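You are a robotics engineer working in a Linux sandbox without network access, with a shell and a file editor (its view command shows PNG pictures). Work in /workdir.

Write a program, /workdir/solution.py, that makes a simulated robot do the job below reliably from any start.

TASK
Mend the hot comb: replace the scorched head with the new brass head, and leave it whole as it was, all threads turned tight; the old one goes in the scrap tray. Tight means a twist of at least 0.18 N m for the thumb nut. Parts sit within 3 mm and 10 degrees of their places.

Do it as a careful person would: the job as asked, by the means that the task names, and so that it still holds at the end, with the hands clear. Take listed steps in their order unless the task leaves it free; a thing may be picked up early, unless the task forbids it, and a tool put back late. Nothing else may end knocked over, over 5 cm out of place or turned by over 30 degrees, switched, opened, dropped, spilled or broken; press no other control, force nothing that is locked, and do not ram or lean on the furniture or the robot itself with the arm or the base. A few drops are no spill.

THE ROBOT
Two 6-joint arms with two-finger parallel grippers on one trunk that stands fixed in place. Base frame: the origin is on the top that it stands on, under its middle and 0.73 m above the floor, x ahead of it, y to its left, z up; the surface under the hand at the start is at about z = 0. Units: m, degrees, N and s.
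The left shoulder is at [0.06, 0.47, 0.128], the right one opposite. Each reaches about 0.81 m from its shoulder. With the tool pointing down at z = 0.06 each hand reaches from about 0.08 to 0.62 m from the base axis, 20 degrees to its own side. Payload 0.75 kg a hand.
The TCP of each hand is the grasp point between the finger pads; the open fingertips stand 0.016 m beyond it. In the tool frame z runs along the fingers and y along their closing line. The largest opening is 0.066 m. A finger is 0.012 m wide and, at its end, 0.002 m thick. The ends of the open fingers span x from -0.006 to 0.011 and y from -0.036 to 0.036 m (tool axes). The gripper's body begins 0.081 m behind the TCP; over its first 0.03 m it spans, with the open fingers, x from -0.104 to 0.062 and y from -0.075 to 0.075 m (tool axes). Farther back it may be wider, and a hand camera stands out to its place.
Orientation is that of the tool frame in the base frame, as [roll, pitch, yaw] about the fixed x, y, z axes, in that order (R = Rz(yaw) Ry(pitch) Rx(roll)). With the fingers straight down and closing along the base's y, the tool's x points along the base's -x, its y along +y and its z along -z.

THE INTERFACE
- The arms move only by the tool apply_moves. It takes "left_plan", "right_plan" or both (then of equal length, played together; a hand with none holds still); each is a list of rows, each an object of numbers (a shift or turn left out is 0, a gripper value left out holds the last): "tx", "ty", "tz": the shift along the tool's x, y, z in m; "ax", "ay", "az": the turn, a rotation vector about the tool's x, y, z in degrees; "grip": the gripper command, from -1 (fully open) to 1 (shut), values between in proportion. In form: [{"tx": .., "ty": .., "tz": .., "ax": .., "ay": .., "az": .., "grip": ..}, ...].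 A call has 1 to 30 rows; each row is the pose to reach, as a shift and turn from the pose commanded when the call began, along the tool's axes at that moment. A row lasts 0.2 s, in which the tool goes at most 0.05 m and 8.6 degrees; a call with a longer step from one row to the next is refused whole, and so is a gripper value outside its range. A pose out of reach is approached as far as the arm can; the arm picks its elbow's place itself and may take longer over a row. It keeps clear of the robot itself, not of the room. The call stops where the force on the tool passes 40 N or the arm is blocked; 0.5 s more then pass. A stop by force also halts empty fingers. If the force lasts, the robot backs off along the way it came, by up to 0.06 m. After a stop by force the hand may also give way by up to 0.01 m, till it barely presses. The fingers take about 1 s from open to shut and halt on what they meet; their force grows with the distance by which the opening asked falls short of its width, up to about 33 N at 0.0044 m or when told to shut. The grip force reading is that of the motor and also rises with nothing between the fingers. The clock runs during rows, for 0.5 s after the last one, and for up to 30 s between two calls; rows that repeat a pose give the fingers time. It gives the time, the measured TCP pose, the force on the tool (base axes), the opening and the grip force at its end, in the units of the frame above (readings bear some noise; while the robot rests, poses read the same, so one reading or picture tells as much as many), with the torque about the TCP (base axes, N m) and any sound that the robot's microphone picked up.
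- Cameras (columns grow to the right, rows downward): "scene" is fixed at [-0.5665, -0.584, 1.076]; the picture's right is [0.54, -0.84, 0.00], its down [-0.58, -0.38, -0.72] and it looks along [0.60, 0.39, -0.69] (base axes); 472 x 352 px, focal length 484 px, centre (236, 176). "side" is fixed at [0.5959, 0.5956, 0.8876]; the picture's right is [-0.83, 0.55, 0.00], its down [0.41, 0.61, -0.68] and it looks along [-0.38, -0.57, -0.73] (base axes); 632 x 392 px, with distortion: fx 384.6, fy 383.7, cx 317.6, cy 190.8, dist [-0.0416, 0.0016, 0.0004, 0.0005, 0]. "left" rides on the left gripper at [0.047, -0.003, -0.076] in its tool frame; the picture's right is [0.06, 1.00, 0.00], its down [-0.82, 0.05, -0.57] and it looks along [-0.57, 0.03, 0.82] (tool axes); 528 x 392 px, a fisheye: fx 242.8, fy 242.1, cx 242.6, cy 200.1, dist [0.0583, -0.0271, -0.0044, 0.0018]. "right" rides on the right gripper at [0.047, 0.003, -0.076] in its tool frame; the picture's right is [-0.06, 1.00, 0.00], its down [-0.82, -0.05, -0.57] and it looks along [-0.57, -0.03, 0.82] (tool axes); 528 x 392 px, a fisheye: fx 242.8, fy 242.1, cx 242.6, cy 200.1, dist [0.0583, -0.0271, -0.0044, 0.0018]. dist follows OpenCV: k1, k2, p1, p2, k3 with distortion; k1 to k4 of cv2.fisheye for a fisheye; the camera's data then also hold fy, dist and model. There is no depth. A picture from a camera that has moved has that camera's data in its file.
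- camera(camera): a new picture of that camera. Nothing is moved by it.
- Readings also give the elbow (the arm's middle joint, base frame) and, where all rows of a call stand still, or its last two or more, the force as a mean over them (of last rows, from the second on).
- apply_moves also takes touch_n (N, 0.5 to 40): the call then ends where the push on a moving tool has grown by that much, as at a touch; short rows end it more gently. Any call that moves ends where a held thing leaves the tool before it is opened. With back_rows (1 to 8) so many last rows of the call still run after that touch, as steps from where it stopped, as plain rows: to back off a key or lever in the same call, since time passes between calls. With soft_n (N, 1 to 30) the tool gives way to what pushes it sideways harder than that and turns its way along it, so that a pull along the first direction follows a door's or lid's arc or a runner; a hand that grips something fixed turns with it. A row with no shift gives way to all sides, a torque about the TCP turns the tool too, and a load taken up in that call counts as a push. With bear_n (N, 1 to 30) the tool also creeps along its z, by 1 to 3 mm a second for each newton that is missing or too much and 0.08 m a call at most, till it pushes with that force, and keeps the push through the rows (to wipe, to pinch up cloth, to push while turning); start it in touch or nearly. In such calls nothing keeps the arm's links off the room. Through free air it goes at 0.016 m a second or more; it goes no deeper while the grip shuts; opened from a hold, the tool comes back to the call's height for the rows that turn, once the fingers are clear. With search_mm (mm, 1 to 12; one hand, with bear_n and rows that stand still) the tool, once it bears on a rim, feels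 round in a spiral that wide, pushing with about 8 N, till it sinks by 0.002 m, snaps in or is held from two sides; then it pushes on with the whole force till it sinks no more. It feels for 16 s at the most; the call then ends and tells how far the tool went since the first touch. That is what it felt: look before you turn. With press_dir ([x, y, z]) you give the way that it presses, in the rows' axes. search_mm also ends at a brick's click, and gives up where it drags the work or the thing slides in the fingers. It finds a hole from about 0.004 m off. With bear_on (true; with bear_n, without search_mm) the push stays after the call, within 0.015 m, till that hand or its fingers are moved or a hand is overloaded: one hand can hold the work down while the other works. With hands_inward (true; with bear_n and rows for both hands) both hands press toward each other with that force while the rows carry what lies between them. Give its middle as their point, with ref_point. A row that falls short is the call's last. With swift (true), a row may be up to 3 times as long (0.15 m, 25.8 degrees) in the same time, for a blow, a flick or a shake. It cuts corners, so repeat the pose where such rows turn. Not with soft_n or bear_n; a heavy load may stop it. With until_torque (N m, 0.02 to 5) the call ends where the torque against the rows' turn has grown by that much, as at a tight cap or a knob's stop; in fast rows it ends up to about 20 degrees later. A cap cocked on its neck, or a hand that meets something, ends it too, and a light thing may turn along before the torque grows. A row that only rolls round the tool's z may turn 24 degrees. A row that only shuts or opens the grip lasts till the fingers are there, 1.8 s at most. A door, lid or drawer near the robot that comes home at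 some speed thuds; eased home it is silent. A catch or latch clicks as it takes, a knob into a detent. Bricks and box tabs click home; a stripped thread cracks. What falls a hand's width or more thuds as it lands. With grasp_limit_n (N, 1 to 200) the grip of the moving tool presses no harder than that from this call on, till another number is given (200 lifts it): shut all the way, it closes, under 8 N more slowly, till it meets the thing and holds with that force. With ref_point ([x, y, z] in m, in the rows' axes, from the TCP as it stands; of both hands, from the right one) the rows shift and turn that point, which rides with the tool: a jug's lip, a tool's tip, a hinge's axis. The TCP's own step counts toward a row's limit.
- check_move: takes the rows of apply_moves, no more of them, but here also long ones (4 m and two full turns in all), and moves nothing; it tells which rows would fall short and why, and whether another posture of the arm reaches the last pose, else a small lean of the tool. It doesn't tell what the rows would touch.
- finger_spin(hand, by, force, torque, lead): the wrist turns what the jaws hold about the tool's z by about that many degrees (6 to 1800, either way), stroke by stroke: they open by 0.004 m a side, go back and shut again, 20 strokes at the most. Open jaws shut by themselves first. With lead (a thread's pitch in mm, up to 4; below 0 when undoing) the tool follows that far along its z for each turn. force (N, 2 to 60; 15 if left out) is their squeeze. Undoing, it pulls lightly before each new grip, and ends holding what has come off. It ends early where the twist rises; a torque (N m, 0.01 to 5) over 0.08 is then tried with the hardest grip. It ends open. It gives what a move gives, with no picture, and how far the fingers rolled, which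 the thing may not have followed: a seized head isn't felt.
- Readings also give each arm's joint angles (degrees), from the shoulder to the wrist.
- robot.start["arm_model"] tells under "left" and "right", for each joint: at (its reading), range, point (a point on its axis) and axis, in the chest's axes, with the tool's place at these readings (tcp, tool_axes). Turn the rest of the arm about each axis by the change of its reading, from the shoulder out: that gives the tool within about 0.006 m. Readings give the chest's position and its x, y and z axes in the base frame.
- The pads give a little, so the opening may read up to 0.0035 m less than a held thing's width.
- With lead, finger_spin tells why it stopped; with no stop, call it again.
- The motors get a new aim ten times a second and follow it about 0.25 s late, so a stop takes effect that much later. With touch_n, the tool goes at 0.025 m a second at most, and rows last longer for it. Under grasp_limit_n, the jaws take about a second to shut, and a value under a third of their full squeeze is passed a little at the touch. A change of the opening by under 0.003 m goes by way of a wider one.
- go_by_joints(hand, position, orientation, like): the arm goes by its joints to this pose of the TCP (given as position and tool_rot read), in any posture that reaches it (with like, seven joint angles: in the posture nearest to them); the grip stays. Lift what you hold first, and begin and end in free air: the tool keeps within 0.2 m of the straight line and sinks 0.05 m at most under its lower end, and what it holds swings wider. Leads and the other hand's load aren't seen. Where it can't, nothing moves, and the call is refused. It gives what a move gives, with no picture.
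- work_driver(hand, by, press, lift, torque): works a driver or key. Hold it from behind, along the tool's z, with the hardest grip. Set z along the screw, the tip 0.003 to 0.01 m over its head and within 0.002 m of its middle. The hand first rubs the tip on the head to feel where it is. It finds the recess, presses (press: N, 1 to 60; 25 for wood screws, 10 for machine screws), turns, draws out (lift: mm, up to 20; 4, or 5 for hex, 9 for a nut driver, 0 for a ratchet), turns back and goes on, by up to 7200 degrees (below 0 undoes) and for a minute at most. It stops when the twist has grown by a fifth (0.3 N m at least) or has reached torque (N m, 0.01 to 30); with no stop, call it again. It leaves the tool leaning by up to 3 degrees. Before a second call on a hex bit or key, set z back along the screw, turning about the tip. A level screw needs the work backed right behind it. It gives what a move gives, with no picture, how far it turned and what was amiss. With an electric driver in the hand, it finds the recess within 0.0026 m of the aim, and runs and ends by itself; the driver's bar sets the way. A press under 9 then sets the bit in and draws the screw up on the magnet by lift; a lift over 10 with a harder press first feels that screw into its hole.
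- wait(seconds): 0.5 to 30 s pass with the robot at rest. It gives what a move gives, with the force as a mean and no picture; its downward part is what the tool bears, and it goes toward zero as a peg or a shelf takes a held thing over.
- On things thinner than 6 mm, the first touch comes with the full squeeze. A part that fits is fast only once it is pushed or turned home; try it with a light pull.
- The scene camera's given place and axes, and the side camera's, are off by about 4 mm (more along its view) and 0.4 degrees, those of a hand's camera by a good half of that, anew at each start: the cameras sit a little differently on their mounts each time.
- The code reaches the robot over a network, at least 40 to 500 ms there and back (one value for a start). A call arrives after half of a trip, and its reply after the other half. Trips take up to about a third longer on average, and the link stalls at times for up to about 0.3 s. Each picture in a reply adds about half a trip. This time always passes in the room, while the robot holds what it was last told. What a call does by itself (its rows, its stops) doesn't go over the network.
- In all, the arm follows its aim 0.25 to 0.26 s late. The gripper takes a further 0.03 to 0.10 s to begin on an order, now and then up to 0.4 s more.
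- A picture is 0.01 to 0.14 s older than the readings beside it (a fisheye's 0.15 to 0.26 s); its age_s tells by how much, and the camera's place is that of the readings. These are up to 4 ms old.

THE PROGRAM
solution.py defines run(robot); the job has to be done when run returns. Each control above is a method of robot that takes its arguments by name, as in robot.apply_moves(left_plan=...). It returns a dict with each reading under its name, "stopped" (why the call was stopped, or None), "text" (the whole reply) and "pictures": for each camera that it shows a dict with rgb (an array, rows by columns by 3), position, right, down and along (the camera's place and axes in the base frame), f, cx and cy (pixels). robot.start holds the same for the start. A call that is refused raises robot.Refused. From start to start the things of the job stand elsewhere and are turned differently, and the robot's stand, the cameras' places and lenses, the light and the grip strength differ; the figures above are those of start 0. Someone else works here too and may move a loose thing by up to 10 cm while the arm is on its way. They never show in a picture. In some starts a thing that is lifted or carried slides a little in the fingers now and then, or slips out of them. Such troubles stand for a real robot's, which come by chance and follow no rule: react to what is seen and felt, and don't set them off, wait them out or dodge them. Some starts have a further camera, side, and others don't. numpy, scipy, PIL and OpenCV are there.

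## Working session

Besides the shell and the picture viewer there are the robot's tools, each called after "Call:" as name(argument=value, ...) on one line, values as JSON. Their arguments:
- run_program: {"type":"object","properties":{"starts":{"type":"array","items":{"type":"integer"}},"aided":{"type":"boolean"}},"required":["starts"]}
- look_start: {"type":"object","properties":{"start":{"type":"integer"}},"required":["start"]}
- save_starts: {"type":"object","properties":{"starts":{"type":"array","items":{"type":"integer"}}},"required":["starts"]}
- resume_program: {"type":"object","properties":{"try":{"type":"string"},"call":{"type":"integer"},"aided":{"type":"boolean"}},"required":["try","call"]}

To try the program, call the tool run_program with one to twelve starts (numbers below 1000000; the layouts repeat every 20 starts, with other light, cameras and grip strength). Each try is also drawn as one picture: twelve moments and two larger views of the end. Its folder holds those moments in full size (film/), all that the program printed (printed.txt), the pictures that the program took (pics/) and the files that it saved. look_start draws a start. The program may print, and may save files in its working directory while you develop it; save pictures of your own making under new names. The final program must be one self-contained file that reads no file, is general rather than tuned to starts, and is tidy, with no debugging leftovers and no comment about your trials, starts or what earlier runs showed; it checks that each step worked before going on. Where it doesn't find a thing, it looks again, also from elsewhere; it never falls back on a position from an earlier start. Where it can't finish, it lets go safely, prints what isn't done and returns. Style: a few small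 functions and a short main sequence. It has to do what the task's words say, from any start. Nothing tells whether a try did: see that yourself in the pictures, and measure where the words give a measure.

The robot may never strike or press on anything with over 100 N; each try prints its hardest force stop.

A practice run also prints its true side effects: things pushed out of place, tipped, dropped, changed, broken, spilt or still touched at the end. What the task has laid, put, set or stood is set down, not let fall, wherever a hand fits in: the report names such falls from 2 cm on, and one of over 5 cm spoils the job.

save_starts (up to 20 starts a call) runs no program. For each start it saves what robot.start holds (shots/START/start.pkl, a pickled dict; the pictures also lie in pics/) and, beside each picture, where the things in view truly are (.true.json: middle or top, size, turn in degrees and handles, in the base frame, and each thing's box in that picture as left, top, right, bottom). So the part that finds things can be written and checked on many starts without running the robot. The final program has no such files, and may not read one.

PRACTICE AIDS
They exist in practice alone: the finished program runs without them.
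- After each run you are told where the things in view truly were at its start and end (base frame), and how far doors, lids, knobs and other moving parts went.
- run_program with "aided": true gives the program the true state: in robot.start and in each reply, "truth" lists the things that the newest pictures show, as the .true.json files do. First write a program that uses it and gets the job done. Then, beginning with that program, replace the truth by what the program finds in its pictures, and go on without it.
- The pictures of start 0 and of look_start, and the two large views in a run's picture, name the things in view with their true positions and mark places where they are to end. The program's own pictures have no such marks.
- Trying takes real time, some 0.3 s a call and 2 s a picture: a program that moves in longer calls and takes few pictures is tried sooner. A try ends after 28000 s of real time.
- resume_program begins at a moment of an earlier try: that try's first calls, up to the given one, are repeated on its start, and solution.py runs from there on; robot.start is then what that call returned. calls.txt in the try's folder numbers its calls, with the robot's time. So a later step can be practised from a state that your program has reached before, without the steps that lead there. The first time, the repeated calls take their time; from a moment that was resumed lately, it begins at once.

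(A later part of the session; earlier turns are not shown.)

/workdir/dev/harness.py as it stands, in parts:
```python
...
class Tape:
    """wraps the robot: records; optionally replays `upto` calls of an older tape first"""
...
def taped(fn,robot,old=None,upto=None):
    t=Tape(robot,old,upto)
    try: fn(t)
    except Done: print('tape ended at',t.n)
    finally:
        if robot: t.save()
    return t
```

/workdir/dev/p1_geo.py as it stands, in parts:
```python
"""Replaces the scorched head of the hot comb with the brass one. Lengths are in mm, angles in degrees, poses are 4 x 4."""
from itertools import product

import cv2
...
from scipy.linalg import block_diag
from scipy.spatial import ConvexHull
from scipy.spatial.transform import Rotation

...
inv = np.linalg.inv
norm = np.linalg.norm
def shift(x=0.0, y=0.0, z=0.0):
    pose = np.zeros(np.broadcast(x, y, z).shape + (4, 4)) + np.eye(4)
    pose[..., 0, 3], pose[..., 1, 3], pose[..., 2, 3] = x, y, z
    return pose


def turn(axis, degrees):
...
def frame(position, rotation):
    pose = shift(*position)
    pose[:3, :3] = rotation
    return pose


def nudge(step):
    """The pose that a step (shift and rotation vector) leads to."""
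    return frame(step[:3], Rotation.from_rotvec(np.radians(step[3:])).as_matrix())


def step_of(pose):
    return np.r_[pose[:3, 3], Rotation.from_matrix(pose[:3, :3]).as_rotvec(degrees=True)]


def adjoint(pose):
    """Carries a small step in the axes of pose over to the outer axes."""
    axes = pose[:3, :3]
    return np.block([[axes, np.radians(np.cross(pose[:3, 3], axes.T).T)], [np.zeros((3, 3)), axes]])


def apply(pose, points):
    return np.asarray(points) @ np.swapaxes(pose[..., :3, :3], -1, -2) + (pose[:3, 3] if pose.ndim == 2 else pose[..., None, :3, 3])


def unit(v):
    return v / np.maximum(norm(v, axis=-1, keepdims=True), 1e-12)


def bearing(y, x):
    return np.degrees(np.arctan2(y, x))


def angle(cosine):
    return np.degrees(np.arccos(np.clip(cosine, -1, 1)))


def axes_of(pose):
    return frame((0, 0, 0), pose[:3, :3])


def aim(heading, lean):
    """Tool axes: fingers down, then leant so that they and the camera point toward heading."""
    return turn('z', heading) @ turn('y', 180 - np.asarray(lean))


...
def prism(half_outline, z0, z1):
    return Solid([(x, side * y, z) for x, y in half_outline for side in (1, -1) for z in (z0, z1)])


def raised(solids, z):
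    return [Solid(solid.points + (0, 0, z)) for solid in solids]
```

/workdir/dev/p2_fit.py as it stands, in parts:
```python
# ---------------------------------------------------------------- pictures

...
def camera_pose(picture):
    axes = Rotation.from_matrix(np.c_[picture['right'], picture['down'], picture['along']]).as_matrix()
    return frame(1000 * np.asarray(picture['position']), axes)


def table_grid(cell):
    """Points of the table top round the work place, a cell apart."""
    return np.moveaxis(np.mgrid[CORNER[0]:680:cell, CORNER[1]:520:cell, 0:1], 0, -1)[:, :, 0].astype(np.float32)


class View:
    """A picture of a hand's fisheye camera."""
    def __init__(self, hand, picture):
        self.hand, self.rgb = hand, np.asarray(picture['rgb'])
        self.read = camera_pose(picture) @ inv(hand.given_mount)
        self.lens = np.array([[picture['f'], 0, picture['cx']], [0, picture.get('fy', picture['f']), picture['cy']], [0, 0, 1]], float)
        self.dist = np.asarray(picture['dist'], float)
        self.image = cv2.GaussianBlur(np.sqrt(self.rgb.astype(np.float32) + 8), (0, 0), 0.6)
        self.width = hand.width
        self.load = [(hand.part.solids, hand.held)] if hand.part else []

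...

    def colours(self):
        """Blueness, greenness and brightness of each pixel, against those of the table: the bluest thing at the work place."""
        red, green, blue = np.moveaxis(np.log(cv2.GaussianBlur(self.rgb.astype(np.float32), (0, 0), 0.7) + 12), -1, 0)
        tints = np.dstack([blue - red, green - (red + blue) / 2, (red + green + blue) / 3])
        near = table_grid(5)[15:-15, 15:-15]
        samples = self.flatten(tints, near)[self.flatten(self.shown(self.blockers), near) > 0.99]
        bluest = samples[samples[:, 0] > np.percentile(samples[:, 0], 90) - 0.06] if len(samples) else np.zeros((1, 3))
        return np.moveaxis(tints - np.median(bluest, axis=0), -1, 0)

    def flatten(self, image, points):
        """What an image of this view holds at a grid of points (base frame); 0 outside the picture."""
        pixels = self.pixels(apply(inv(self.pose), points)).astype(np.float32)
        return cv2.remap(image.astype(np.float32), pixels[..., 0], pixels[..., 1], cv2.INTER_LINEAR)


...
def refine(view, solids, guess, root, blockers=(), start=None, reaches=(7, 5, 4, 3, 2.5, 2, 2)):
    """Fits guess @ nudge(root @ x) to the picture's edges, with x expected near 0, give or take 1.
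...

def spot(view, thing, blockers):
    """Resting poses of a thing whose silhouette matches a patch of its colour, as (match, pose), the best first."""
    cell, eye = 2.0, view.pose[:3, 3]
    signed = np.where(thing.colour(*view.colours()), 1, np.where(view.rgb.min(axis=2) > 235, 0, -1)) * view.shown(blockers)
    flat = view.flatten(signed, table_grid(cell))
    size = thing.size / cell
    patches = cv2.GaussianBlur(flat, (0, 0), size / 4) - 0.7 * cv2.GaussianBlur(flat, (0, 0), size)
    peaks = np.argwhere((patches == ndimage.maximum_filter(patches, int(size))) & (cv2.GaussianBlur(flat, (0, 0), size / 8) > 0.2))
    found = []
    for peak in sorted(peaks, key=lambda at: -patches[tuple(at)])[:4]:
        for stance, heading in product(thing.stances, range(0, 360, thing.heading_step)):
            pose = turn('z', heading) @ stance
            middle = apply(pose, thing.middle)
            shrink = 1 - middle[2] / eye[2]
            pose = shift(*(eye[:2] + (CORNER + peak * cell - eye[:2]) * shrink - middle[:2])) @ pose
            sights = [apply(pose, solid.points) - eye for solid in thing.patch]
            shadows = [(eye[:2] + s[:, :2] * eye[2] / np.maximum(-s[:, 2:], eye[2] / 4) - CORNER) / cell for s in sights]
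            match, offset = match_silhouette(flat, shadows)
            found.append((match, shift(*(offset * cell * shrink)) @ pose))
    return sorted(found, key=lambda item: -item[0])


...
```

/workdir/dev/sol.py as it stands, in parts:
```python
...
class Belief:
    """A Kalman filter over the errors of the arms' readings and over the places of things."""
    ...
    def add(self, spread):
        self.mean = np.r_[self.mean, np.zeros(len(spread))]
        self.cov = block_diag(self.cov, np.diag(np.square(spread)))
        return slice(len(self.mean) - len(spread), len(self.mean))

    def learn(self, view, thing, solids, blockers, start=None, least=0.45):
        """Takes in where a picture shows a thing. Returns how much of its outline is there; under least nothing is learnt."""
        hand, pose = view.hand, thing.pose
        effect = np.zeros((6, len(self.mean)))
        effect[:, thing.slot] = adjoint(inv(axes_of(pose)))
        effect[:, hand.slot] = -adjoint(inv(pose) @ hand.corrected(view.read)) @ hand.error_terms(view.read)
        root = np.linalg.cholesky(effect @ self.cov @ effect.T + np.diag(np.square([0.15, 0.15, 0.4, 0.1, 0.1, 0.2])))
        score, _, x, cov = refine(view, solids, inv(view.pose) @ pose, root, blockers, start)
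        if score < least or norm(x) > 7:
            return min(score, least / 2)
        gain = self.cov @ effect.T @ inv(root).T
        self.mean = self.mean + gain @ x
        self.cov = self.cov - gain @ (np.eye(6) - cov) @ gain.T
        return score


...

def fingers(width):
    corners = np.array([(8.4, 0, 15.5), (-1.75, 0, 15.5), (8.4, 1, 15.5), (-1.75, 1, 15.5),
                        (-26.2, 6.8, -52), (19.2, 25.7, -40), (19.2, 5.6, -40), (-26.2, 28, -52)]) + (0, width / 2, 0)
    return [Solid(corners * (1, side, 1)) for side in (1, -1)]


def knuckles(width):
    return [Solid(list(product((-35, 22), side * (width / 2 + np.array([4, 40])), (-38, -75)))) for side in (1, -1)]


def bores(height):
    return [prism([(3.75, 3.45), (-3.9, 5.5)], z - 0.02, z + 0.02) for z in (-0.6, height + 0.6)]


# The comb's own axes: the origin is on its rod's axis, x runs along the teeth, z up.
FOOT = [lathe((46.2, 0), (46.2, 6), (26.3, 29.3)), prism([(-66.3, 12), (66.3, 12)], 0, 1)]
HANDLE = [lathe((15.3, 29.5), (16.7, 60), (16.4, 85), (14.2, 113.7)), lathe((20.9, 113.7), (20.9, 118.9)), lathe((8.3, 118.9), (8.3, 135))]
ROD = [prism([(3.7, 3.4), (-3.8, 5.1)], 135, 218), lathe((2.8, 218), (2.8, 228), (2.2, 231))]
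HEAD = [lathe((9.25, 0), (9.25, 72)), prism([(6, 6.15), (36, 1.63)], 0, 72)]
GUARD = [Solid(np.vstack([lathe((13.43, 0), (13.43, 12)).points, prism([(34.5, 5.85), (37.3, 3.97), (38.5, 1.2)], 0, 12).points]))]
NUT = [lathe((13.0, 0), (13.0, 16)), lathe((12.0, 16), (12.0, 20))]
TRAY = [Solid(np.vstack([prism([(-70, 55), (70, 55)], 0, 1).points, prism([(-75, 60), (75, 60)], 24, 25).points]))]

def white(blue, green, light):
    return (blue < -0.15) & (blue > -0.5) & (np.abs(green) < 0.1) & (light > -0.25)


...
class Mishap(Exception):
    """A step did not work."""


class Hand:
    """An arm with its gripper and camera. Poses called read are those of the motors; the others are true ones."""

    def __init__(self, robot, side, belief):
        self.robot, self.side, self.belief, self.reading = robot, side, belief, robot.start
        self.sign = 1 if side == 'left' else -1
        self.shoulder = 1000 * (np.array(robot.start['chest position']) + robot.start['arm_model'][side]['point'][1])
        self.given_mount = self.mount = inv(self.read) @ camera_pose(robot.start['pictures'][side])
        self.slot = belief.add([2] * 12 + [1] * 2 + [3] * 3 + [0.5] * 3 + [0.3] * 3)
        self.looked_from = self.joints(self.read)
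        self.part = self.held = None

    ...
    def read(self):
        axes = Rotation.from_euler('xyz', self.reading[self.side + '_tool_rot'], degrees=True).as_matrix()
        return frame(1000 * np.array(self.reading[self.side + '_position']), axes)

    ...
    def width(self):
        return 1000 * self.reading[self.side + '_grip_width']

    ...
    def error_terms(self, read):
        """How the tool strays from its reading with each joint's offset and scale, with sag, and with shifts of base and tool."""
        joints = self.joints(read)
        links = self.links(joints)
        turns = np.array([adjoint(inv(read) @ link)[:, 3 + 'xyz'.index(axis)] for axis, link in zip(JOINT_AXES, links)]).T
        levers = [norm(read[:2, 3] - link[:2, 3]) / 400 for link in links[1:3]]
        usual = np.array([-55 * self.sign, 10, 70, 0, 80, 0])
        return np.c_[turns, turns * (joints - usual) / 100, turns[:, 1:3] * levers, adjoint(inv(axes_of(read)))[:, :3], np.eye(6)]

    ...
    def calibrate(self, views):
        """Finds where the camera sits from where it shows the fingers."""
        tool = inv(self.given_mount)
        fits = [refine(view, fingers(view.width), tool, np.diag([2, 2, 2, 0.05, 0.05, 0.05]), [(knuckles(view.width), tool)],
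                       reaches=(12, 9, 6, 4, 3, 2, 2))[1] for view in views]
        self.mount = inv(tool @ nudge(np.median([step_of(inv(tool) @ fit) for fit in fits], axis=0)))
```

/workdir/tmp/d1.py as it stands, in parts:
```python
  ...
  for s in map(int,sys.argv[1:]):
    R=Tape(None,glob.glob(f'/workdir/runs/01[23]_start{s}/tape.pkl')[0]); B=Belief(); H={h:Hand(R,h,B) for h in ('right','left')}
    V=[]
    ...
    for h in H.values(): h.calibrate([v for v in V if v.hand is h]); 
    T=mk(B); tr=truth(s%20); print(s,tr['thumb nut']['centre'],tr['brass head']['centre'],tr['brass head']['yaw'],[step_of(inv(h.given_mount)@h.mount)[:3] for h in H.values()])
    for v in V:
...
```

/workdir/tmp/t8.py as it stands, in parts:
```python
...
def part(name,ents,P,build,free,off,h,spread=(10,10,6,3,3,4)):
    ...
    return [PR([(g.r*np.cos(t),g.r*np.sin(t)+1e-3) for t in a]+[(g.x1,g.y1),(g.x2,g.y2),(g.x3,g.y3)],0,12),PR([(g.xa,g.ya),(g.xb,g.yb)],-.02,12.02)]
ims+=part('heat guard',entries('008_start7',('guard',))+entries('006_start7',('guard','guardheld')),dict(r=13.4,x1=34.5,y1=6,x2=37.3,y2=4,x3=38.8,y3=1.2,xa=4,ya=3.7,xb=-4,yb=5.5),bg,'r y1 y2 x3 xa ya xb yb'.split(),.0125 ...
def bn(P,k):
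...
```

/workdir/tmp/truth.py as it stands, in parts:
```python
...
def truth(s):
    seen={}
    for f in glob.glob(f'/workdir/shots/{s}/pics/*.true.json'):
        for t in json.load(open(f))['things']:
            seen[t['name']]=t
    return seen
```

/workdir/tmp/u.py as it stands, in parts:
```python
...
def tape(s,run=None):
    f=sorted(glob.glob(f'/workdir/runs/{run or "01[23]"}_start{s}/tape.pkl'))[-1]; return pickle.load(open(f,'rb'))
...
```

```bash
cd /workdir; python - <<'EOF'
import re
p='dev/p1_geo.py'; s=open(p).read()
s=s.replace("from itertools import product\n","from functools import cached_property\nfrom itertools import product\n")
s=s.replace("from scipy.spatial import ConvexHull\n","from scipy.spatial import ConvexHull, cKDTree\n")
s=s.replace('''def aim(heading, lean):''','''def near(a, b, mm, degrees):
    step = step_of(inv(a) @ b)
    return norm(step[:3]) < mm and norm(step[3:]) < degrees


def aim(heading, lean):''')
open(p,'w').write(s)
p='dev/p2_fit.py'; s=open(p).read()
s=s.replace("    def colours(self):","    @cached_property\n    def colours(self):").replace("*view.colours()","*view.colours")
s=s.replace("self.load = [(hand.part.solids, hand.held)] if hand.part else []","self.load = [(hand.part.solids, hand.held)] if hand.part else []")
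open(p,'w').write(s)

p='dev/p3_things.py'; s=open(p).read()
a=s.index("    def learn("); b=s.index("def fingers(width)")
s=s[:a]+'''    def learn(self, view, thing, solids, blockers, starts=(None,)):
        """Takes in where a picture shows a thing. Returns the share of its outline that is there, or 0 if it is too small."""
        hand, pose = view.hand, thing.pose
        effect = np.zeros((6, len(self.mean)))
        effect[:, thing.slot] = adjoint(inv(axes_of(pose)))
        effect[:, hand.slot] = -adjoint(inv(pose) @ hand.corrected(view.read)) @ hand.error_terms(view.read)
        root = np.linalg.cholesky(effect @ self.cov @ effect.T + np.diag(np.square([0.15, 0.15, 0.4, 0.1, 0.1, 0.2])))
        score, _, x, cov = best_fit(view, solids, inv(view.pose) @ pose, root, blockers, starts)
        if score < thing.least or norm(x) > 7:
            return 0.0
        gain = self.cov @ effect.T @ inv(root).T
        self.mean = self.mean + gain @ x
        self.cov = self.cov - gain @ (np.eye(6) - cov) @ gain.T
        return score


class Thing:
    """Something to be found: its shape, its colour and the ways in which it can rest on the table."""

    def __init__(self, belief, name, solids, colour, rests=(np.eye(4),), patch=None, heading_step=15, least=0.4):
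        self.belief, self.name, self.solids, self.colour = belief, name, solids, colour
        self.patch, self.heading_step, self.least = patch or solids, heading_step, least
        points = np.vstack([solid.points for solid in self.patch])
        self.middle = (points.min(axis=0) + points.max(axis=0)) / 2
        self.size = np.sort(np.ptp(points, axis=0))[1:].mean()
        self.stances = [shift(z=-apply(rest, points)[:, 2].min()) @ rest for rest in rests]
        self.guess = self.slot = None

    def put(self, pose, mm, degrees, floor=0.0):
        """Starts a new estimate at a pose, laid flat in the nearest stance."""
        stance = max(self.stances, key=lambda stance: stance[2, :3] @ pose[2, :3])
        spin = pose[:2, :3] @ stance[:2, :3].T
        heading = bearing(spin[1, 0] - spin[0, 1], spin[0, 0] + spin[1, 1])
        self.guess = shift(pose[0, 3], pose[1, 3], floor) @ turn('z', heading) @ stance
        self.slot = self.belief.add([mm, mm, 0.3, 0.3, 0.3, degrees])

    @property
    def pose(self):
        return shift(*self.guess[:3, 3]) @ nudge(self.belief.mean[self.slot]) @ axes_of(self.guess)


class Part(Thing):
    """A part of the comb: the height of its seat, its grasps as (tool pose, width), and the turns that leave it alike."""

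    def __init__(self, belief, name, solids, colour, seat, grasps, alike, **options):
        super().__init__(belief, name, solids, colour, **options)
        self.seat, self.alike = seat, np.array(alike)
        self.grasps, self.widths = (np.array(column) for column in zip(*grasps))


'''+s[b:]
s=s.replace('''def bores(height):
    return [prism([(3.75, 3.45), (-3.9, 5.5)], z - 0.02, z + 0.02) for z in (-0.6, height + 0.6)]


''','')
s=s.replace('''

def white(''','''ROD_TIP = 231.0
END_FOR_END = shift(z=72) @ turn('x', 180)
ON_SIDE = turn('y', 12) @ turn('x', 90)
PAD = np.array([3.3, 0, 11])
FINGERTIP = np.array([(8.4, 0, 15.5), (-1.75, 0, 15.5)])


def head_grasps():
    """By the spine, or, for a head that lies on its side, across from the spine to the teeth."""
    spine = [(shift(z=z) @ aim(heading, lean) @ shift(*-PAD), 18.5)
             for z, heading, lean in product((22, 36, 50), (0, 180), range(-180, 180, 10))]
    across = []
    for flip, heading, lean in product((np.eye(4), END_FOR_END), (90, -90), (-40, -35, -30, 35, 40, 45)):
        depth = 9.25 - 0.8 + apply(aim(heading, lean), FINGERTIP)[:, 2].min()
        across.append((flip @ inv(ON_SIDE) @ shift(13.2, -36, -depth) @ aim(heading, lean) @ shift(), 44.8))
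    return spine + across


def guard_grasps():
    return [(shift(z=8.5) @ aim(heading, lean) @ shift(*-PAD), 26.5) for heading, lean in product((0, 180), range(-30, 50, 10))]


def nut_grasps():
    return [(shift(z=10) @ aim(heading, lean) @ shift(*-PAD), 26.0) for heading, lean in product(range(0, 360, 30), range(-30, 50, 10))]


def tabletop(blue, green, light):
    return (np.abs(blue) < 0.09) & (np.abs(green) < 0.08)


def white(''',1)
s=s.replace(" @ aim(heading, lean) @ shift(), 44.8"," @ aim(heading, lean), 44.8")
open(p,'w').write(s)

p='dev/p2_fit.py'; s=open(p).read()
s=s.replace('''def spot(view, thing, blockers):''','''def best_fit(view, solids, guess, root, blockers, starts):
    return max((refine(view, solids, guess, root, blockers, start) for start in starts), key=lambda fit: fit[0] - 0.004 * fit[2] @ fit[2])


def recognise(view, thing, blockers):
    """The likeliest sightings of a thing, as (merit, resting pose, fitted pose in camera axes)."""
    sightings = []
    for match, pose in spot(view, thing, blockers)[:6]:
        root = adjoint(inv(axes_of(pose))) @ np.diag([8, 8, 6, 2, 2, 10])
        score, fit, _, _ = refine(view, thing.solids, inv(view.pose) @ pose, root, blockers)
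        if score > 0.3 and match > 0.3:
            sightings.append((score * match, pose, fit))
    return sorted(sightings, key=lambda item: -item[0])[:3]


def spot(view, thing, blockers):''')
open(p,'w').write(s)
EOF
cat > dev/p4_hand.py <<'EOF'
# ---------------------------------------------------------------- the arms

UPPER_ARM, FOREARM, TOOL = 305.9, 300.0, 200.0
JOINT_AXES = 'zyyzyz'
LOWEST, HIGHEST = np.array([-165, -85, 17, -165, 14, -166]), np.array([165, 76, 158, 165, 120, 166])
OPENING = 66.0


class Mishap(Exception):
    """A step did not work."""


def gripper_balls(width):
    """The gripper as balls (x, y, z, radius), the two fingertips first."""
    finger = [(3, 1, 11, 4), (1, 4, -3, 8), (-2, 8, -22, 13), *((x, 14, z, 16) for x in (-13, 9) for z in (-46, -68))]
    body = [*((0, y, -93, 26) for y in (-54, -27, 0, 27, 54)), (43, 0, -90, 26), (-55, 0, -115, 28), (-84, 0, -117, 29),
            *((-5, 0, z, 38) for z in (-135, -175, -210))]
    return np.array([(x, side * (y + width / 2), z, r) for x, y, z, r in finger for side in (1, -1)] + body)


class Hand:
    """An arm with its gripper and camera. Poses called read are those of the motors; the others are true ones."""

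    def __init__(self, robot, side, belief):
        self.robot, self.side, self.belief, self.reading = robot, side, belief, robot.start
        self.sign = 1 if side == 'left' else -1
        self.shoulder = 1000 * (np.array(robot.start['chest position']) + robot.start['arm_model'][side]['point'][1])
        self.given_mount = self.mount = inv(self.read) @ camera_pose(robot.start['pictures'][side])
        self.slot = belief.add([2] * 12 + [1] * 2 + [3] * 3 + [0.5] * 3 + [0.3] * 3)
        self.home, self.looked_from = self.read, self.joints(self.read)
        self.part = self.held = self.grasped = None

    @property
    def read(self):
        axes = Rotation.from_euler('xyz', self.reading[self.side + '_tool_rot'], degrees=True).as_matrix()
        return frame(1000 * np.array(self.reading[self.side + '_position']), axes)

    @property
    def pose(self):
        return self.corrected(self.read)

    @property
    def width(self):
        return 1000 * self.reading[self.side + '_grip_width']

    def joints(self, pose):
        span = pose[..., :3, 3] - TOOL * pose[..., :3, 2] - self.shoulder
        length = norm(span, axis=-1)
        heading, slope = bearing(span[..., 1], span[..., 0]), angle(span[..., 2] / length)
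        upper = slope - angle((UPPER_ARM ** 2 + length ** 2 - FOREARM ** 2) / (2 * UPPER_ARM * length))
        fore = slope + angle((FOREARM ** 2 + length ** 2 - UPPER_ARM ** 2) / (2 * FOREARM * length))
        wrist = turn('y', -fore) @ turn('z', -heading) @ pose
        return np.stack([heading, upper, fore - upper, bearing(wrist[..., 1, 2], wrist[..., 0, 2]),
                         angle(wrist[..., 2, 2]), bearing(wrist[..., 2, 1], -wrist[..., 2, 0])], axis=-1)

    def links(self, joints):
        poses = [shift(*self.shoulder)]
        for axis, length, degrees in zip(JOINT_AXES, (0, 0, UPPER_ARM, FOREARM, 0, 0), np.moveaxis(joints, -1, 0)):
            poses.append(poses[-1] @ shift(z=length) @ turn(axis, degrees))
        return poses[1:]

    def pose_at(self, joints):
        return self.links(joints)[-1] @ shift(z=TOOL)

    def error_terms(self, read):
        """How the tool strays from its reading with each joint's offset and scale, with sag, and with shifts of base and tool."""
        joints = self.joints(read)
        links = self.links(joints)
        turns = np.array([adjoint(inv(read) @ link)[:, 3 + 'xyz'.index(axis)] for axis, link in zip(JOINT_AXES, links)]).T
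        levers = [norm(read[:2, 3] - link[:2, 3]) / 400 for link in links[1:3]]
        usual = np.array([-55 * self.sign, 10, 70, 0, 80, 0])
        return np.c_[turns, turns * (joints - usual) / 100, turns[:, 1:3] * levers, adjoint(inv(axes_of(read)))[:, :3], np.eye(6)]

    def corrected(self, read):
        return read @ nudge(self.error_terms(read) @ self.belief.mean[self.slot])

    def read_for(self, pose):
        read = pose
        for _ in range(3):
            read = pose @ inv(self.corrected(read)) @ read
        return read

    def strain(self, poses, obstacles, width, margin=20.0, load=False):
        """For each tool pose: 0 if it is easy, more near the ends of the joints' ranges or near obstacles, infinite beyond."""
        joints = self.joints(poses)
        slack = np.minimum(joints - LOWEST, HIGHEST - joints)
        fine = (slack.min(axis=-1) > 0) & (apply(poses, FINGERTIP)[..., 2].min(axis=-1) > 0.3)
        balls = gripper_balls(width)
        if load and self.part:
            points = apply(self.held, np.vstack([solid.wire for solid in self.part.solids]))
            balls = np.vstack([balls, np.c_[points, np.zeros(len(points))][::len(points) // 24]])
        elbow, wrist = (link[:, None, :3, 3] for link in self.links(joints[fine])[2:4])
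        centres = np.concatenate([apply(poses[fine], balls[:, :3]), wrist + (elbow - wrist) * [[0.15], [0.35], [0.55]]], axis=1)
        gaps = obstacles.query(centres, distance_upper_bound=45 + margin)[0]
        gaps[:, 2:] = np.minimum(gaps, centres[..., 2] + 3)[:, 2:]
        gaps -= np.r_[balls[:, 3], 35, 35, 35]
        cost = np.full(fine.shape, np.inf)
        cost[fine] = (np.square(np.maximum(1 - slack[fine] / 15, 0)).sum(axis=1) + np.square(np.maximum(1 - gaps / margin, 0)).sum(axis=1)
                      + np.where(gaps.min(axis=1) < 1, 100, 0))
        return cost

    def look(self):
        view = View(self, self.robot.camera(camera=self.side)['pictures'][self.side])
        joints, offsets = self.joints(view.read), np.arange(6) + self.slot.start
        self.belief.cov[offsets, offsets] += 0.03 ** 2 + 0.1 ** 2 * np.abs(joints - self.looked_from) / 30
        self.looked_from = joints
        return view

    def calibrate(self, views):
        """Finds where the camera sits from where it shows the fingers."""
        tool = inv(self.given_mount)
        fits = [refine(view, fingers(view.width), tool, np.diag([2, 2, 2, 0.05, 0.05, 0.05]), [(knuckles(view.width), tool)],
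                       reaches=(12, 9, 6, 4, 3, 2, 2))[1] for view in views]
        self.mount = inv(tool @ nudge(np.median([step_of(inv(tool) @ fit) for fit in fits], axis=0)))

    def play(self, steps, grip=None, **options):
        """Makes one call of steps from the present command. Returns why it stopped early, if it did."""
        rows = [dict(zip(('tx', 'ty', 'tz', 'ax', 'ay', 'az'), map(float, np.divide(step, [1000] * 3 + [1] * 3)))) for step in steps]
        rows = rows if grip is None else [dict(row, grip=grip) for row in rows]
        self.reading = self.robot.apply_moves(**{self.side + '_plan': rows}, **options)
        if self.part and self.width < 8:
            part, self.part = self.part, None
            raise Mishap(f'the {part.name} slipped out of the fingers')
        return self.reading['stopped']

    def follow(self, poses, pace=30.0):
        reads = [self.read_for(pose) for pose in poses]
        while reads:
            rows = [self.read]
            while reads and len(rows) < 16:
                step = step_of(inv(rows[-1]) @ reads[0])
                count = np.ceil(max(norm(step[:3]) / pace, norm(step[3:]) / 7, 1))
                rows.append(rows[-1] @ nudge(step / count))
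                reads = reads[1:] if count == 1 else reads
            if self.play([step_of(inv(self.read) @ row) for row in rows[1:] + rows[-1:]]):
                raise Mishap(f'the {self.side} hand was stopped on its way')

    def approach(self, pose):
        """Goes straight to a pose in shrinking steps, each of which makes up for what the one before fell short."""
        away = self.pose[:3, 3] - pose[:3, 3]
        for rest in (12, 6, 2.5, 0):
            if rest < 0.7 * norm(away) or rest == 0:
                self.follow([shift(*unit(away) * rest) @ pose], pace=12)

    def press(self, force, rows=6, **options):
        """Goes straight down till the tool bears with that force."""
        self.play([np.zeros(6)] * rows, bear_n=force, press_dir=[float(v) for v in -self.pose[2, :3]], **options)

    def open(self, width):
        self.part = None
        self.play([np.zeros(6)], grip=float(np.clip(1 - 2 * width / OPENING, -1, 1)))

    def shut(self):
        self.play([np.zeros(6)], grip=1.0)

    def roll(self, degrees, pace=24.0, **options):
        count = int(np.ceil(abs(degrees) / pace))
        return self.play([(0, 0, 0, 0, 0, degrees * k / count) for k in range(1, count + 1)], **options)

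    def check_load(self, view):
        """Measures how the held part sits between the pads."""
        pad = inv(self.mount) @ shift(*PAD)
        guess, root = inv(self.mount) @ self.grasped, adjoint(inv(self.grasped) @ shift(*PAD))
        fingers_only = view.blockers[:1]
        score, fit, x, _ = best_fit(view, self.part.solids, guess, root @ np.diag([1.5, 0.3, 1.5, 1, 3, 3]), fingers_only,
                                    (None, inv(self.mount) @ self.held))
        self.held = self.mount @ fit
        return score, x


EOF
cat > dev/p5_bench.py <<'EOF'
# ---------------------------------------------------------------- the work bench

OUTLOOKS = [(150, 230, 10), (250, 370, 85), (320, 230, 130), (400, 270, 180)]
TALL = 280


class Bench:
    """What is known of the things on the table, and the hands that move among them."""

    def __init__(self, robot):
        self.belief = belief = Belief()
        self.hands = [Hand(robot, side, belief) for side in ('right', 'left')]
        head = dict(seat=135, grasps=head_grasps(), alike=[np.eye(4), END_FOR_END], rests=(np.eye(4), ON_SIDE, turn('y', -90)))
        self.comb = Thing(belief, 'comb', FOOT + HANDLE + ROD, white, patch=FOOT)
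        self.tray = Thing(belief, 'scrap tray', TRAY, grey)
        self.old_head = Part(belief, 'scorched head', HEAD, brown, **head)
        self.new_head = Part(belief, 'brass head', HEAD, brassy, **head)
        self.guard = Part(belief, 'heat guard', GUARD, pink, 207, guard_grasps(), [np.eye(4)])
        self.nut = Part(belief, 'thumb nut', NUT, black, 219, nut_grasps(), turn('z', np.arange(0, 360, 30)), heading_step=360)
        self.things = [self.comb, self.tray, self.old_head, self.new_head, self.guard, self.nut]
        self.stack = {part: part.seat for part in (self.old_head, self.guard, self.nut)}
        self.bare = np.zeros(table_grid(5).shape[:2], bool)
        self.clutter = table_grid(10).reshape(-1, 3) + (0, 0, TALL)

    def place(self, thing):
        """Where a thing stands, on the comb or on the table; None if it is held or lost."""
        if thing in self.stack:
            return None if self.comb.guess is None else self.comb.pose @ shift(z=self.stack[thing])
        return None if thing.guess is None else thing.pose

    def shape(self, thing):
        on_top = self.stack.items() if thing is self.comb else ()
        return thing.solids + [solid for part, height in on_top for solid in raised(part.solids, height)]

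    def blockers(self, view, sought=None):
        others = [thing for thing in self.things if thing is not sought and thing.guess is not None]
        return view.blockers + [(self.shape(thing), inv(view.pose) @ thing.pose) for thing in others]

    def obstacles(self, without=None):
        known = [(thing, self.place(thing)) for thing in self.things if thing is not without]
        wires = [apply(pose, solid.wire) for thing, pose in known if pose is not None for solid in thing.solids]
        return cKDTree(np.vstack([self.clutter, *wires]))

    def find(self, thing, views):
        """Looks for a thing in pictures and takes the sighting that they bear out best."""
        thing.guess, solids, belief = None, self.shape(thing), self.belief
        sightings = {view: recognise(view, thing, solids, self.blockers(view, thing)) for view in views}
        ranked = sorted(((merit, view, pose) for view in views for merit, pose, _ in sightings[view]), key=lambda item: -item[0])
        before = best = (0.0, belief.mean, belief.cov, None, None)
        for _, first, pose in ranked[:6]:
            belief.mean, belief.cov = before[1:3]
            thing.put(pose, 40, 15)
            total = sum(belief.learn(view, thing, solids, self.blockers(view, thing), [None] + [fit for *_, fit in sightings[view]]) ** 2
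                        for view in sorted(views, key=lambda view: view is not first))
            if total > best[0]:
                best = total, belief.mean, belief.cov, thing.guess, thing.slot
        _, belief.mean, belief.cov, thing.guess, thing.slot = best
        return thing.guess is not None

    def confirm(self, view, thing):
        """Whether a picture shows a thing about where it is believed to be; the belief is sharpened by it."""
        thing = self.comb if thing in self.stack else thing
        return self.belief.learn(view, thing, self.shape(thing), self.blockers(view, thing)) > 0

    def scan(self, twist=0):
        """Pictures of the whole table from above."""
        views = []
        for hand in self.hands:
            for x, y, heading in OUTLOOKS:
                self.travel(hand, shift(x, hand.sign * y, 350) @ aim(-hand.sign * (heading + twist), 0))
                views.append(hand.look())
        return views

    def map_table(self, views):
        """Carves away all room through which some picture shows the table top. What is left stands in the way."""
        grid, levels = table_grid(5), np.arange(0, 130, 10)
        empty, seen = np.zeros((2, len(levels), *grid.shape[:2]), bool)
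        for view in views:
            shown = view.shown(self.blockers(view))
            table = ndimage.binary_erosion(tabletop(*view.colours), iterations=2) & shown
            for k, z in enumerate(levels):
                empty[k] |= view.flatten(table, grid + (0, 0, z)) > 0.9
                seen[k] |= view.flatten(shown, grid + (0, 0, z)) > 0.9
        filled = np.logical_and.accumulate(ndimage.binary_opening(seen & ~empty, np.ones((1, 3, 3))))
        height = np.where(filled[-1], TALL, 10 * filled.sum(axis=0))
        self.bare = empty[0]
        self.clutter = np.vstack([grid[::2, ::2][height[::2, ::2] >= z] + (0, 0, z) for z in range(10, TALL + 1, 10)])

    def free_spots(self):
        """Upright poses at the roomiest places on the table, turned about as the comb is."""
        room = 5 * ndimage.distance_transform_edt(np.pad(self.bare, 1))[1:-1, 1:-1][::6, ::6].ravel()
        points = table_grid(5)[::6, ::6].reshape(-1, 3)
        room = np.minimum(room, self.obstacles().query(points)[0])
        distance = norm(points - self.comb.pose[:3, 3], axis=1)
        chosen = np.argsort(np.abs(distance - 200) / 8 - np.minimum(room, 90))[:40]
        return np.array([shift(*point) @ turn('z', heading) @ axes_of(self.comb.guess)
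                         for point in points[chosen] for heading in range(0, 360, 45)])

    def travel(self, hand, goal):
        """Takes a hand up, across and down to a pose, as low as is clear. The other hand goes home first."""
        for other in self.hands:
            if other is not hand and not near(other.read, other.home, 60, 30):
                self.route(other, other.corrected(other.home))
        self.route(hand, goal)

    def route(self, hand, goal):
        start, shares = hand.pose, np.linspace(0, 1, 24)
        rises, falls = np.array(list(product(range(0, 321, 40), repeat=2))).T
        first, last = hand.joints(shift(z=rises) @ start), hand.joints(shift(z=falls) @ goal)
        across = hand.pose_at(first[:, None] + (last - first)[:, None] * shares[:, None])
        up, down = shift(z=rises[:, None] * shares[3::4]) @ start, shift(z=falls[:, None] * shares[-4::-4]) @ goal
        paths = np.concatenate([up, across, down], axis=1)
        lengths = norm(np.diff(paths[..., :3, 3], axis=1, prepend=start[None, None, :3, 3].repeat(len(paths), 0)), axis=2)
        strains = np.minimum(hand.strain(paths, self.obstacles(), hand.width, 40, load=True), 1000)
        best = np.argmin(np.sum((strains + 1) * (lengths + 0.5), axis=1))
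        count = int(np.abs(last - first)[best].max() / 5) + 2
        hand.follow([shift(z=rises[best]) @ start, *hand.pose_at(np.linspace(first[best], last[best], count))[1:], goal])

    def effort(self, hand, part, places, chosen, obstacles):
        """What it costs to take or leave a part at each place with each chosen grasp: low grasps that lean forward are best."""
        tools = places[:, None] @ part.grasps[chosen]
        foot = apply(places, np.vstack([solid.points for solid in part.solids]))[..., 2].min(axis=1)[:, None]
        rise = np.where(foot > 100, ROD_TIP + 20 - foot, 30)
        lean = bearing(-tools[..., 2, 0], -tools[..., 2, 2])
        cost = ((lean - 25) / 35) ** 2 + (tools[..., 2, 3] - foot) / 40 + np.where(tools[..., 2, 2] > -0.45, np.inf, 0)
        for width in np.unique(part.widths[chosen]):
            these = np.isfinite(cost) & (part.widths[chosen] == width)
            for poses in (tools, tools @ shift(z=-HOVER), shift(z=rise) @ tools):
                cost[these] += hand.strain(poses[these], obstacles, min(width + 20, OPENING))
        return cost

    def plan(self, part, goals):
        """The hand, grasp and goal to take a part to one of the goals; the goal is a spot to grasp it anew where no grasp does."""
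        obstacles, everyone = self.obstacles(part), np.arange(len(part.grasps))
        place = self.place(part)
        firm = np.where(part.widths > part.widths.min(), np.inf, 0) if goals[0][2, 3] > 100 else 0
        direct, detours = [], []
        picks = {hand: self.effort(hand, part, place[None], everyone, obstacles)[0]
                 + np.abs(hand.joints(place @ part.grasps) - hand.joints(hand.pose)).max(axis=1) / 300 for hand in self.hands}
        for hand, pick in picks.items():
            chosen = np.argsort(pick + firm)[:24]
            direct.append(cheapest((pick + firm)[chosen] + self.effort(hand, part, goals, chosen, obstacles), hand, chosen, goals))
        best = min(direct, key=lambda option: option[0])
        if best[0] < 9:
            return best[1:]
        spots, onward = self.free_spots(), np.inf
        for hand in self.hands:
            leave = (self.effort(hand, part, goals[:24], everyone, obstacles) + firm).min(axis=0)
            chosen = np.argsort(leave)[:6]
            onward = np.minimum(onward, (self.effort(hand, part, spots, chosen, obstacles) + leave[chosen]).min(axis=1))
        spots, onward = (spots[:, None] @ part.alike[:2]).reshape(-1, 4, 4), onward.repeat(len(part.alike[:2]))
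        for hand, pick in picks.items():
            chosen = np.argsort(pick)[:10]
            detours.append(cheapest(pick[chosen] + self.effort(hand, part, spots, chosen, obstacles) + onward[:, None], hand, chosen, spots))
        best = min([best, *detours], key=lambda option: option[0])
        if best[0] > 100:
            raise Mishap(f'no hand can get at the {part.name}')
        return best[1:]


def cheapest(costs, hand, grasps, goals):
    goal, grasp = np.unravel_index(np.argmin(costs), costs.shape)
    return costs[goal, grasp], hand, grasps[grasp], goals[goal]


HOVER = 70.0


EOF
python - <<'EOF'
p='/workdir/dev/p2_fit.py'; s=open(p).read()
s=s.replace("def recognise(view, thing, blockers):","def recognise(view, thing, solids, blockers):").replace("refine(view, thing.solids, inv(view.pose) @ pose, root, blockers)","refine(view, solids, inv(view.pose) @ pose, root, blockers)")
open(p,'w').write(s)
EOF
python dev/build.py
cat > solution.py <<'EOF'
import sys; sys.path.insert(0,'/workdir/dev')
from sol import *
from harness import taped
def main(robot):
    b=Bench(robot)
    views=b.scan()
def run(robot): taped(main,robot)
EOF
cd tmp; cat > d2.py <<'EOF'
from u import *
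from harness import Tape
import time
for s in map(int,sys.argv[1:]):
    R=Tape(None,glob.glob(f'/workdir/runs/01[23]_start{s}/tape.pkl')[0]); b=Bench(R)
    V=[]
    for i in range(3):
        r=R.apply_moves()
        for h in b.hands: h.reading=r; V.append(h.look())
    for h in b.hands: h.calibrate([v for v in V if v.hand is h])
    tr=truth(s%20); line='%d '%s
    for t,n in ((b.comb,'thumb nut'),(b.new_head,'brass head'),(b.tray,'scrap tray')):
        t0=time.time(); ok=b.find(t,V)
        if not ok: line+='| %s NOT FOUND'%t.name; continue
        p=t.pose; c=apply(p,t.middle)
        line+='| %s %s yaw %.0f sd %s %.0fs'%(t.name,(c[:2]-1000*np.array(tr[n]['centre'][:2])).round(),(bearing(p[1,0],p[0,0])-tr[n]['yaw']+180)%360-180,np.sqrt(np.diag(b.belief.cov)[t.slot][:2]).round(),time.time()-t0)
    print(line)
EOF
python d2.py 20 21 22 23 24 25 26 27 28 29
```

```text
20 | comb [-2. -1.] yaw -1 sd [5. 5.] 7s| brass head [-3. -3.] yaw -1 sd [4. 3.] 3s| scrap tray [4. 1.] yaw -1 sd [3. 3.] 4s
21 | comb [-3. -5.] yaw -1 sd [4. 5.] 6s| brass head [-4. -3.] yaw -0 sd [4. 4.] 3s| scrap tray [-2. -6.] yaw -180 sd [3. 4.] 4sTraceback (most recent call last):
  File "/workdir/tmp/d2.py", line 16, in <module>
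    line+='| %s %s yaw %.0f sd %s %.0fs'%(t.name,(c[:2]-1000*np.array(tr[n]['centre'][:2])).round(),(bearing(p[1,0],p[0,0])-tr[n]['yaw']+180)%360-180,np.sqrt(np.diag(b.belief.cov)[t.slot][:2]).round(),time.time()-t0)
                                                                      ~~^^^
KeyError: 'scrap tray'
```

```bash
cd /workdir/tmp; sed -i 's/tr=truth(s%20); line/tr=dict(truth(s%20),**R.truth); line/' d2.py; (python d2.py 22 23 24 25 26 27 28 29 30 > o1.txt &  python d2.py 31 32 33 34 35 36 37 38 39 > o2.txt; wait); cat o1.txt o2.txt
```

```text
22 | comb [-7. -2.] yaw -1 sd [4. 5.] 7s| brass head [-7. -3.] yaw -1 sd [4. 4.] 3s| scrap tray [-4. -1.] yaw -0 sd [3. 4.] 4s
23 | comb [-6.  2.] yaw -1 sd [4. 4.] 7s| brass head [-6.  3.] yaw -2 sd [4. 4.] 3s| scrap tray [ 183. -155.] yaw 100 sd [4. 5.] 3s
24 | comb [10.  0.] yaw -1 sd [4. 5.] 7s| brass head [ 8. -5.] yaw -1 sd [4. 4.] 3s| scrap tray [13. -8.] yaw -1 sd [3. 3.] 4s
25 | comb [-1. -3.] yaw -1 sd [4. 5.] 7s| brass head [-1. -5.] yaw 1 sd [4. 5.] 3s| scrap tray [-3. -8.] yaw -179 sd [4. 4.] 4s
26 | comb [-7. -2.] yaw -0 sd [5. 6.] 7s| brass head [-8. -6.] yaw -0 sd [5. 5.] 2s| scrap tray [-7.  1.] yaw -1 sd [4. 4.] 3s
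27 | comb [-1. -3.] yaw -1 sd [4. 5.] 7s| brass head [-2. -6.] yaw 1 sd [3. 4.] 3s| scrap tray [ 3. -7.] yaw -1 sd [4. 4.] 4s
28 | comb [-3. -4.] yaw -1 sd [5. 5.] 6s| brass head [-1. -4.] yaw 0 sd [4. 4.] 3s| scrap tray [-3.  2.] yaw 0 sd [3. 3.] 4s
29 | comb [-4. -6.] yaw -1 sd [5. 5.] 7s| brass head [-1. -3.] yaw 0 sd [5. 5.] 2s| scrap tray [-2.  2.] yaw 180 sd [4. 4.] 3s
30 | comb [-2.  0.] yaw -1 sd [4. 4.] 6s| brass head [-2. -3.] yaw 1 sd [3. 4.] 3s| scrap tray [ 2. -2.] yaw 180 sd [3. 3.] 4s
31 | comb [ 5. -1.] yaw -1 sd [4. 4.] 7s| brass head [ 5. -5.] yaw 0 sd [3. 3.] 3s| scrap tray [ 8. -9.] yaw 179 sd [3. 3.] 4sTraceback (most recent call last):
  File "/workdir/tmp/d2.py", line 16, in <module>
    line+='| %s %s yaw %.0f sd %s %.0fs'%(t.name,(c[:2]-1000*np.array(tr[n]['centre'][:2])).round(),(bearing(p[1,0],p[0,0])-tr[n]['yaw']+180)%360-180,np.sqrt(np.diag(b.belief.cov)[t.slot][:2]).round(),time.time()-t0)
                                                                      ~~^^^
KeyError: 'scrap tray'
```

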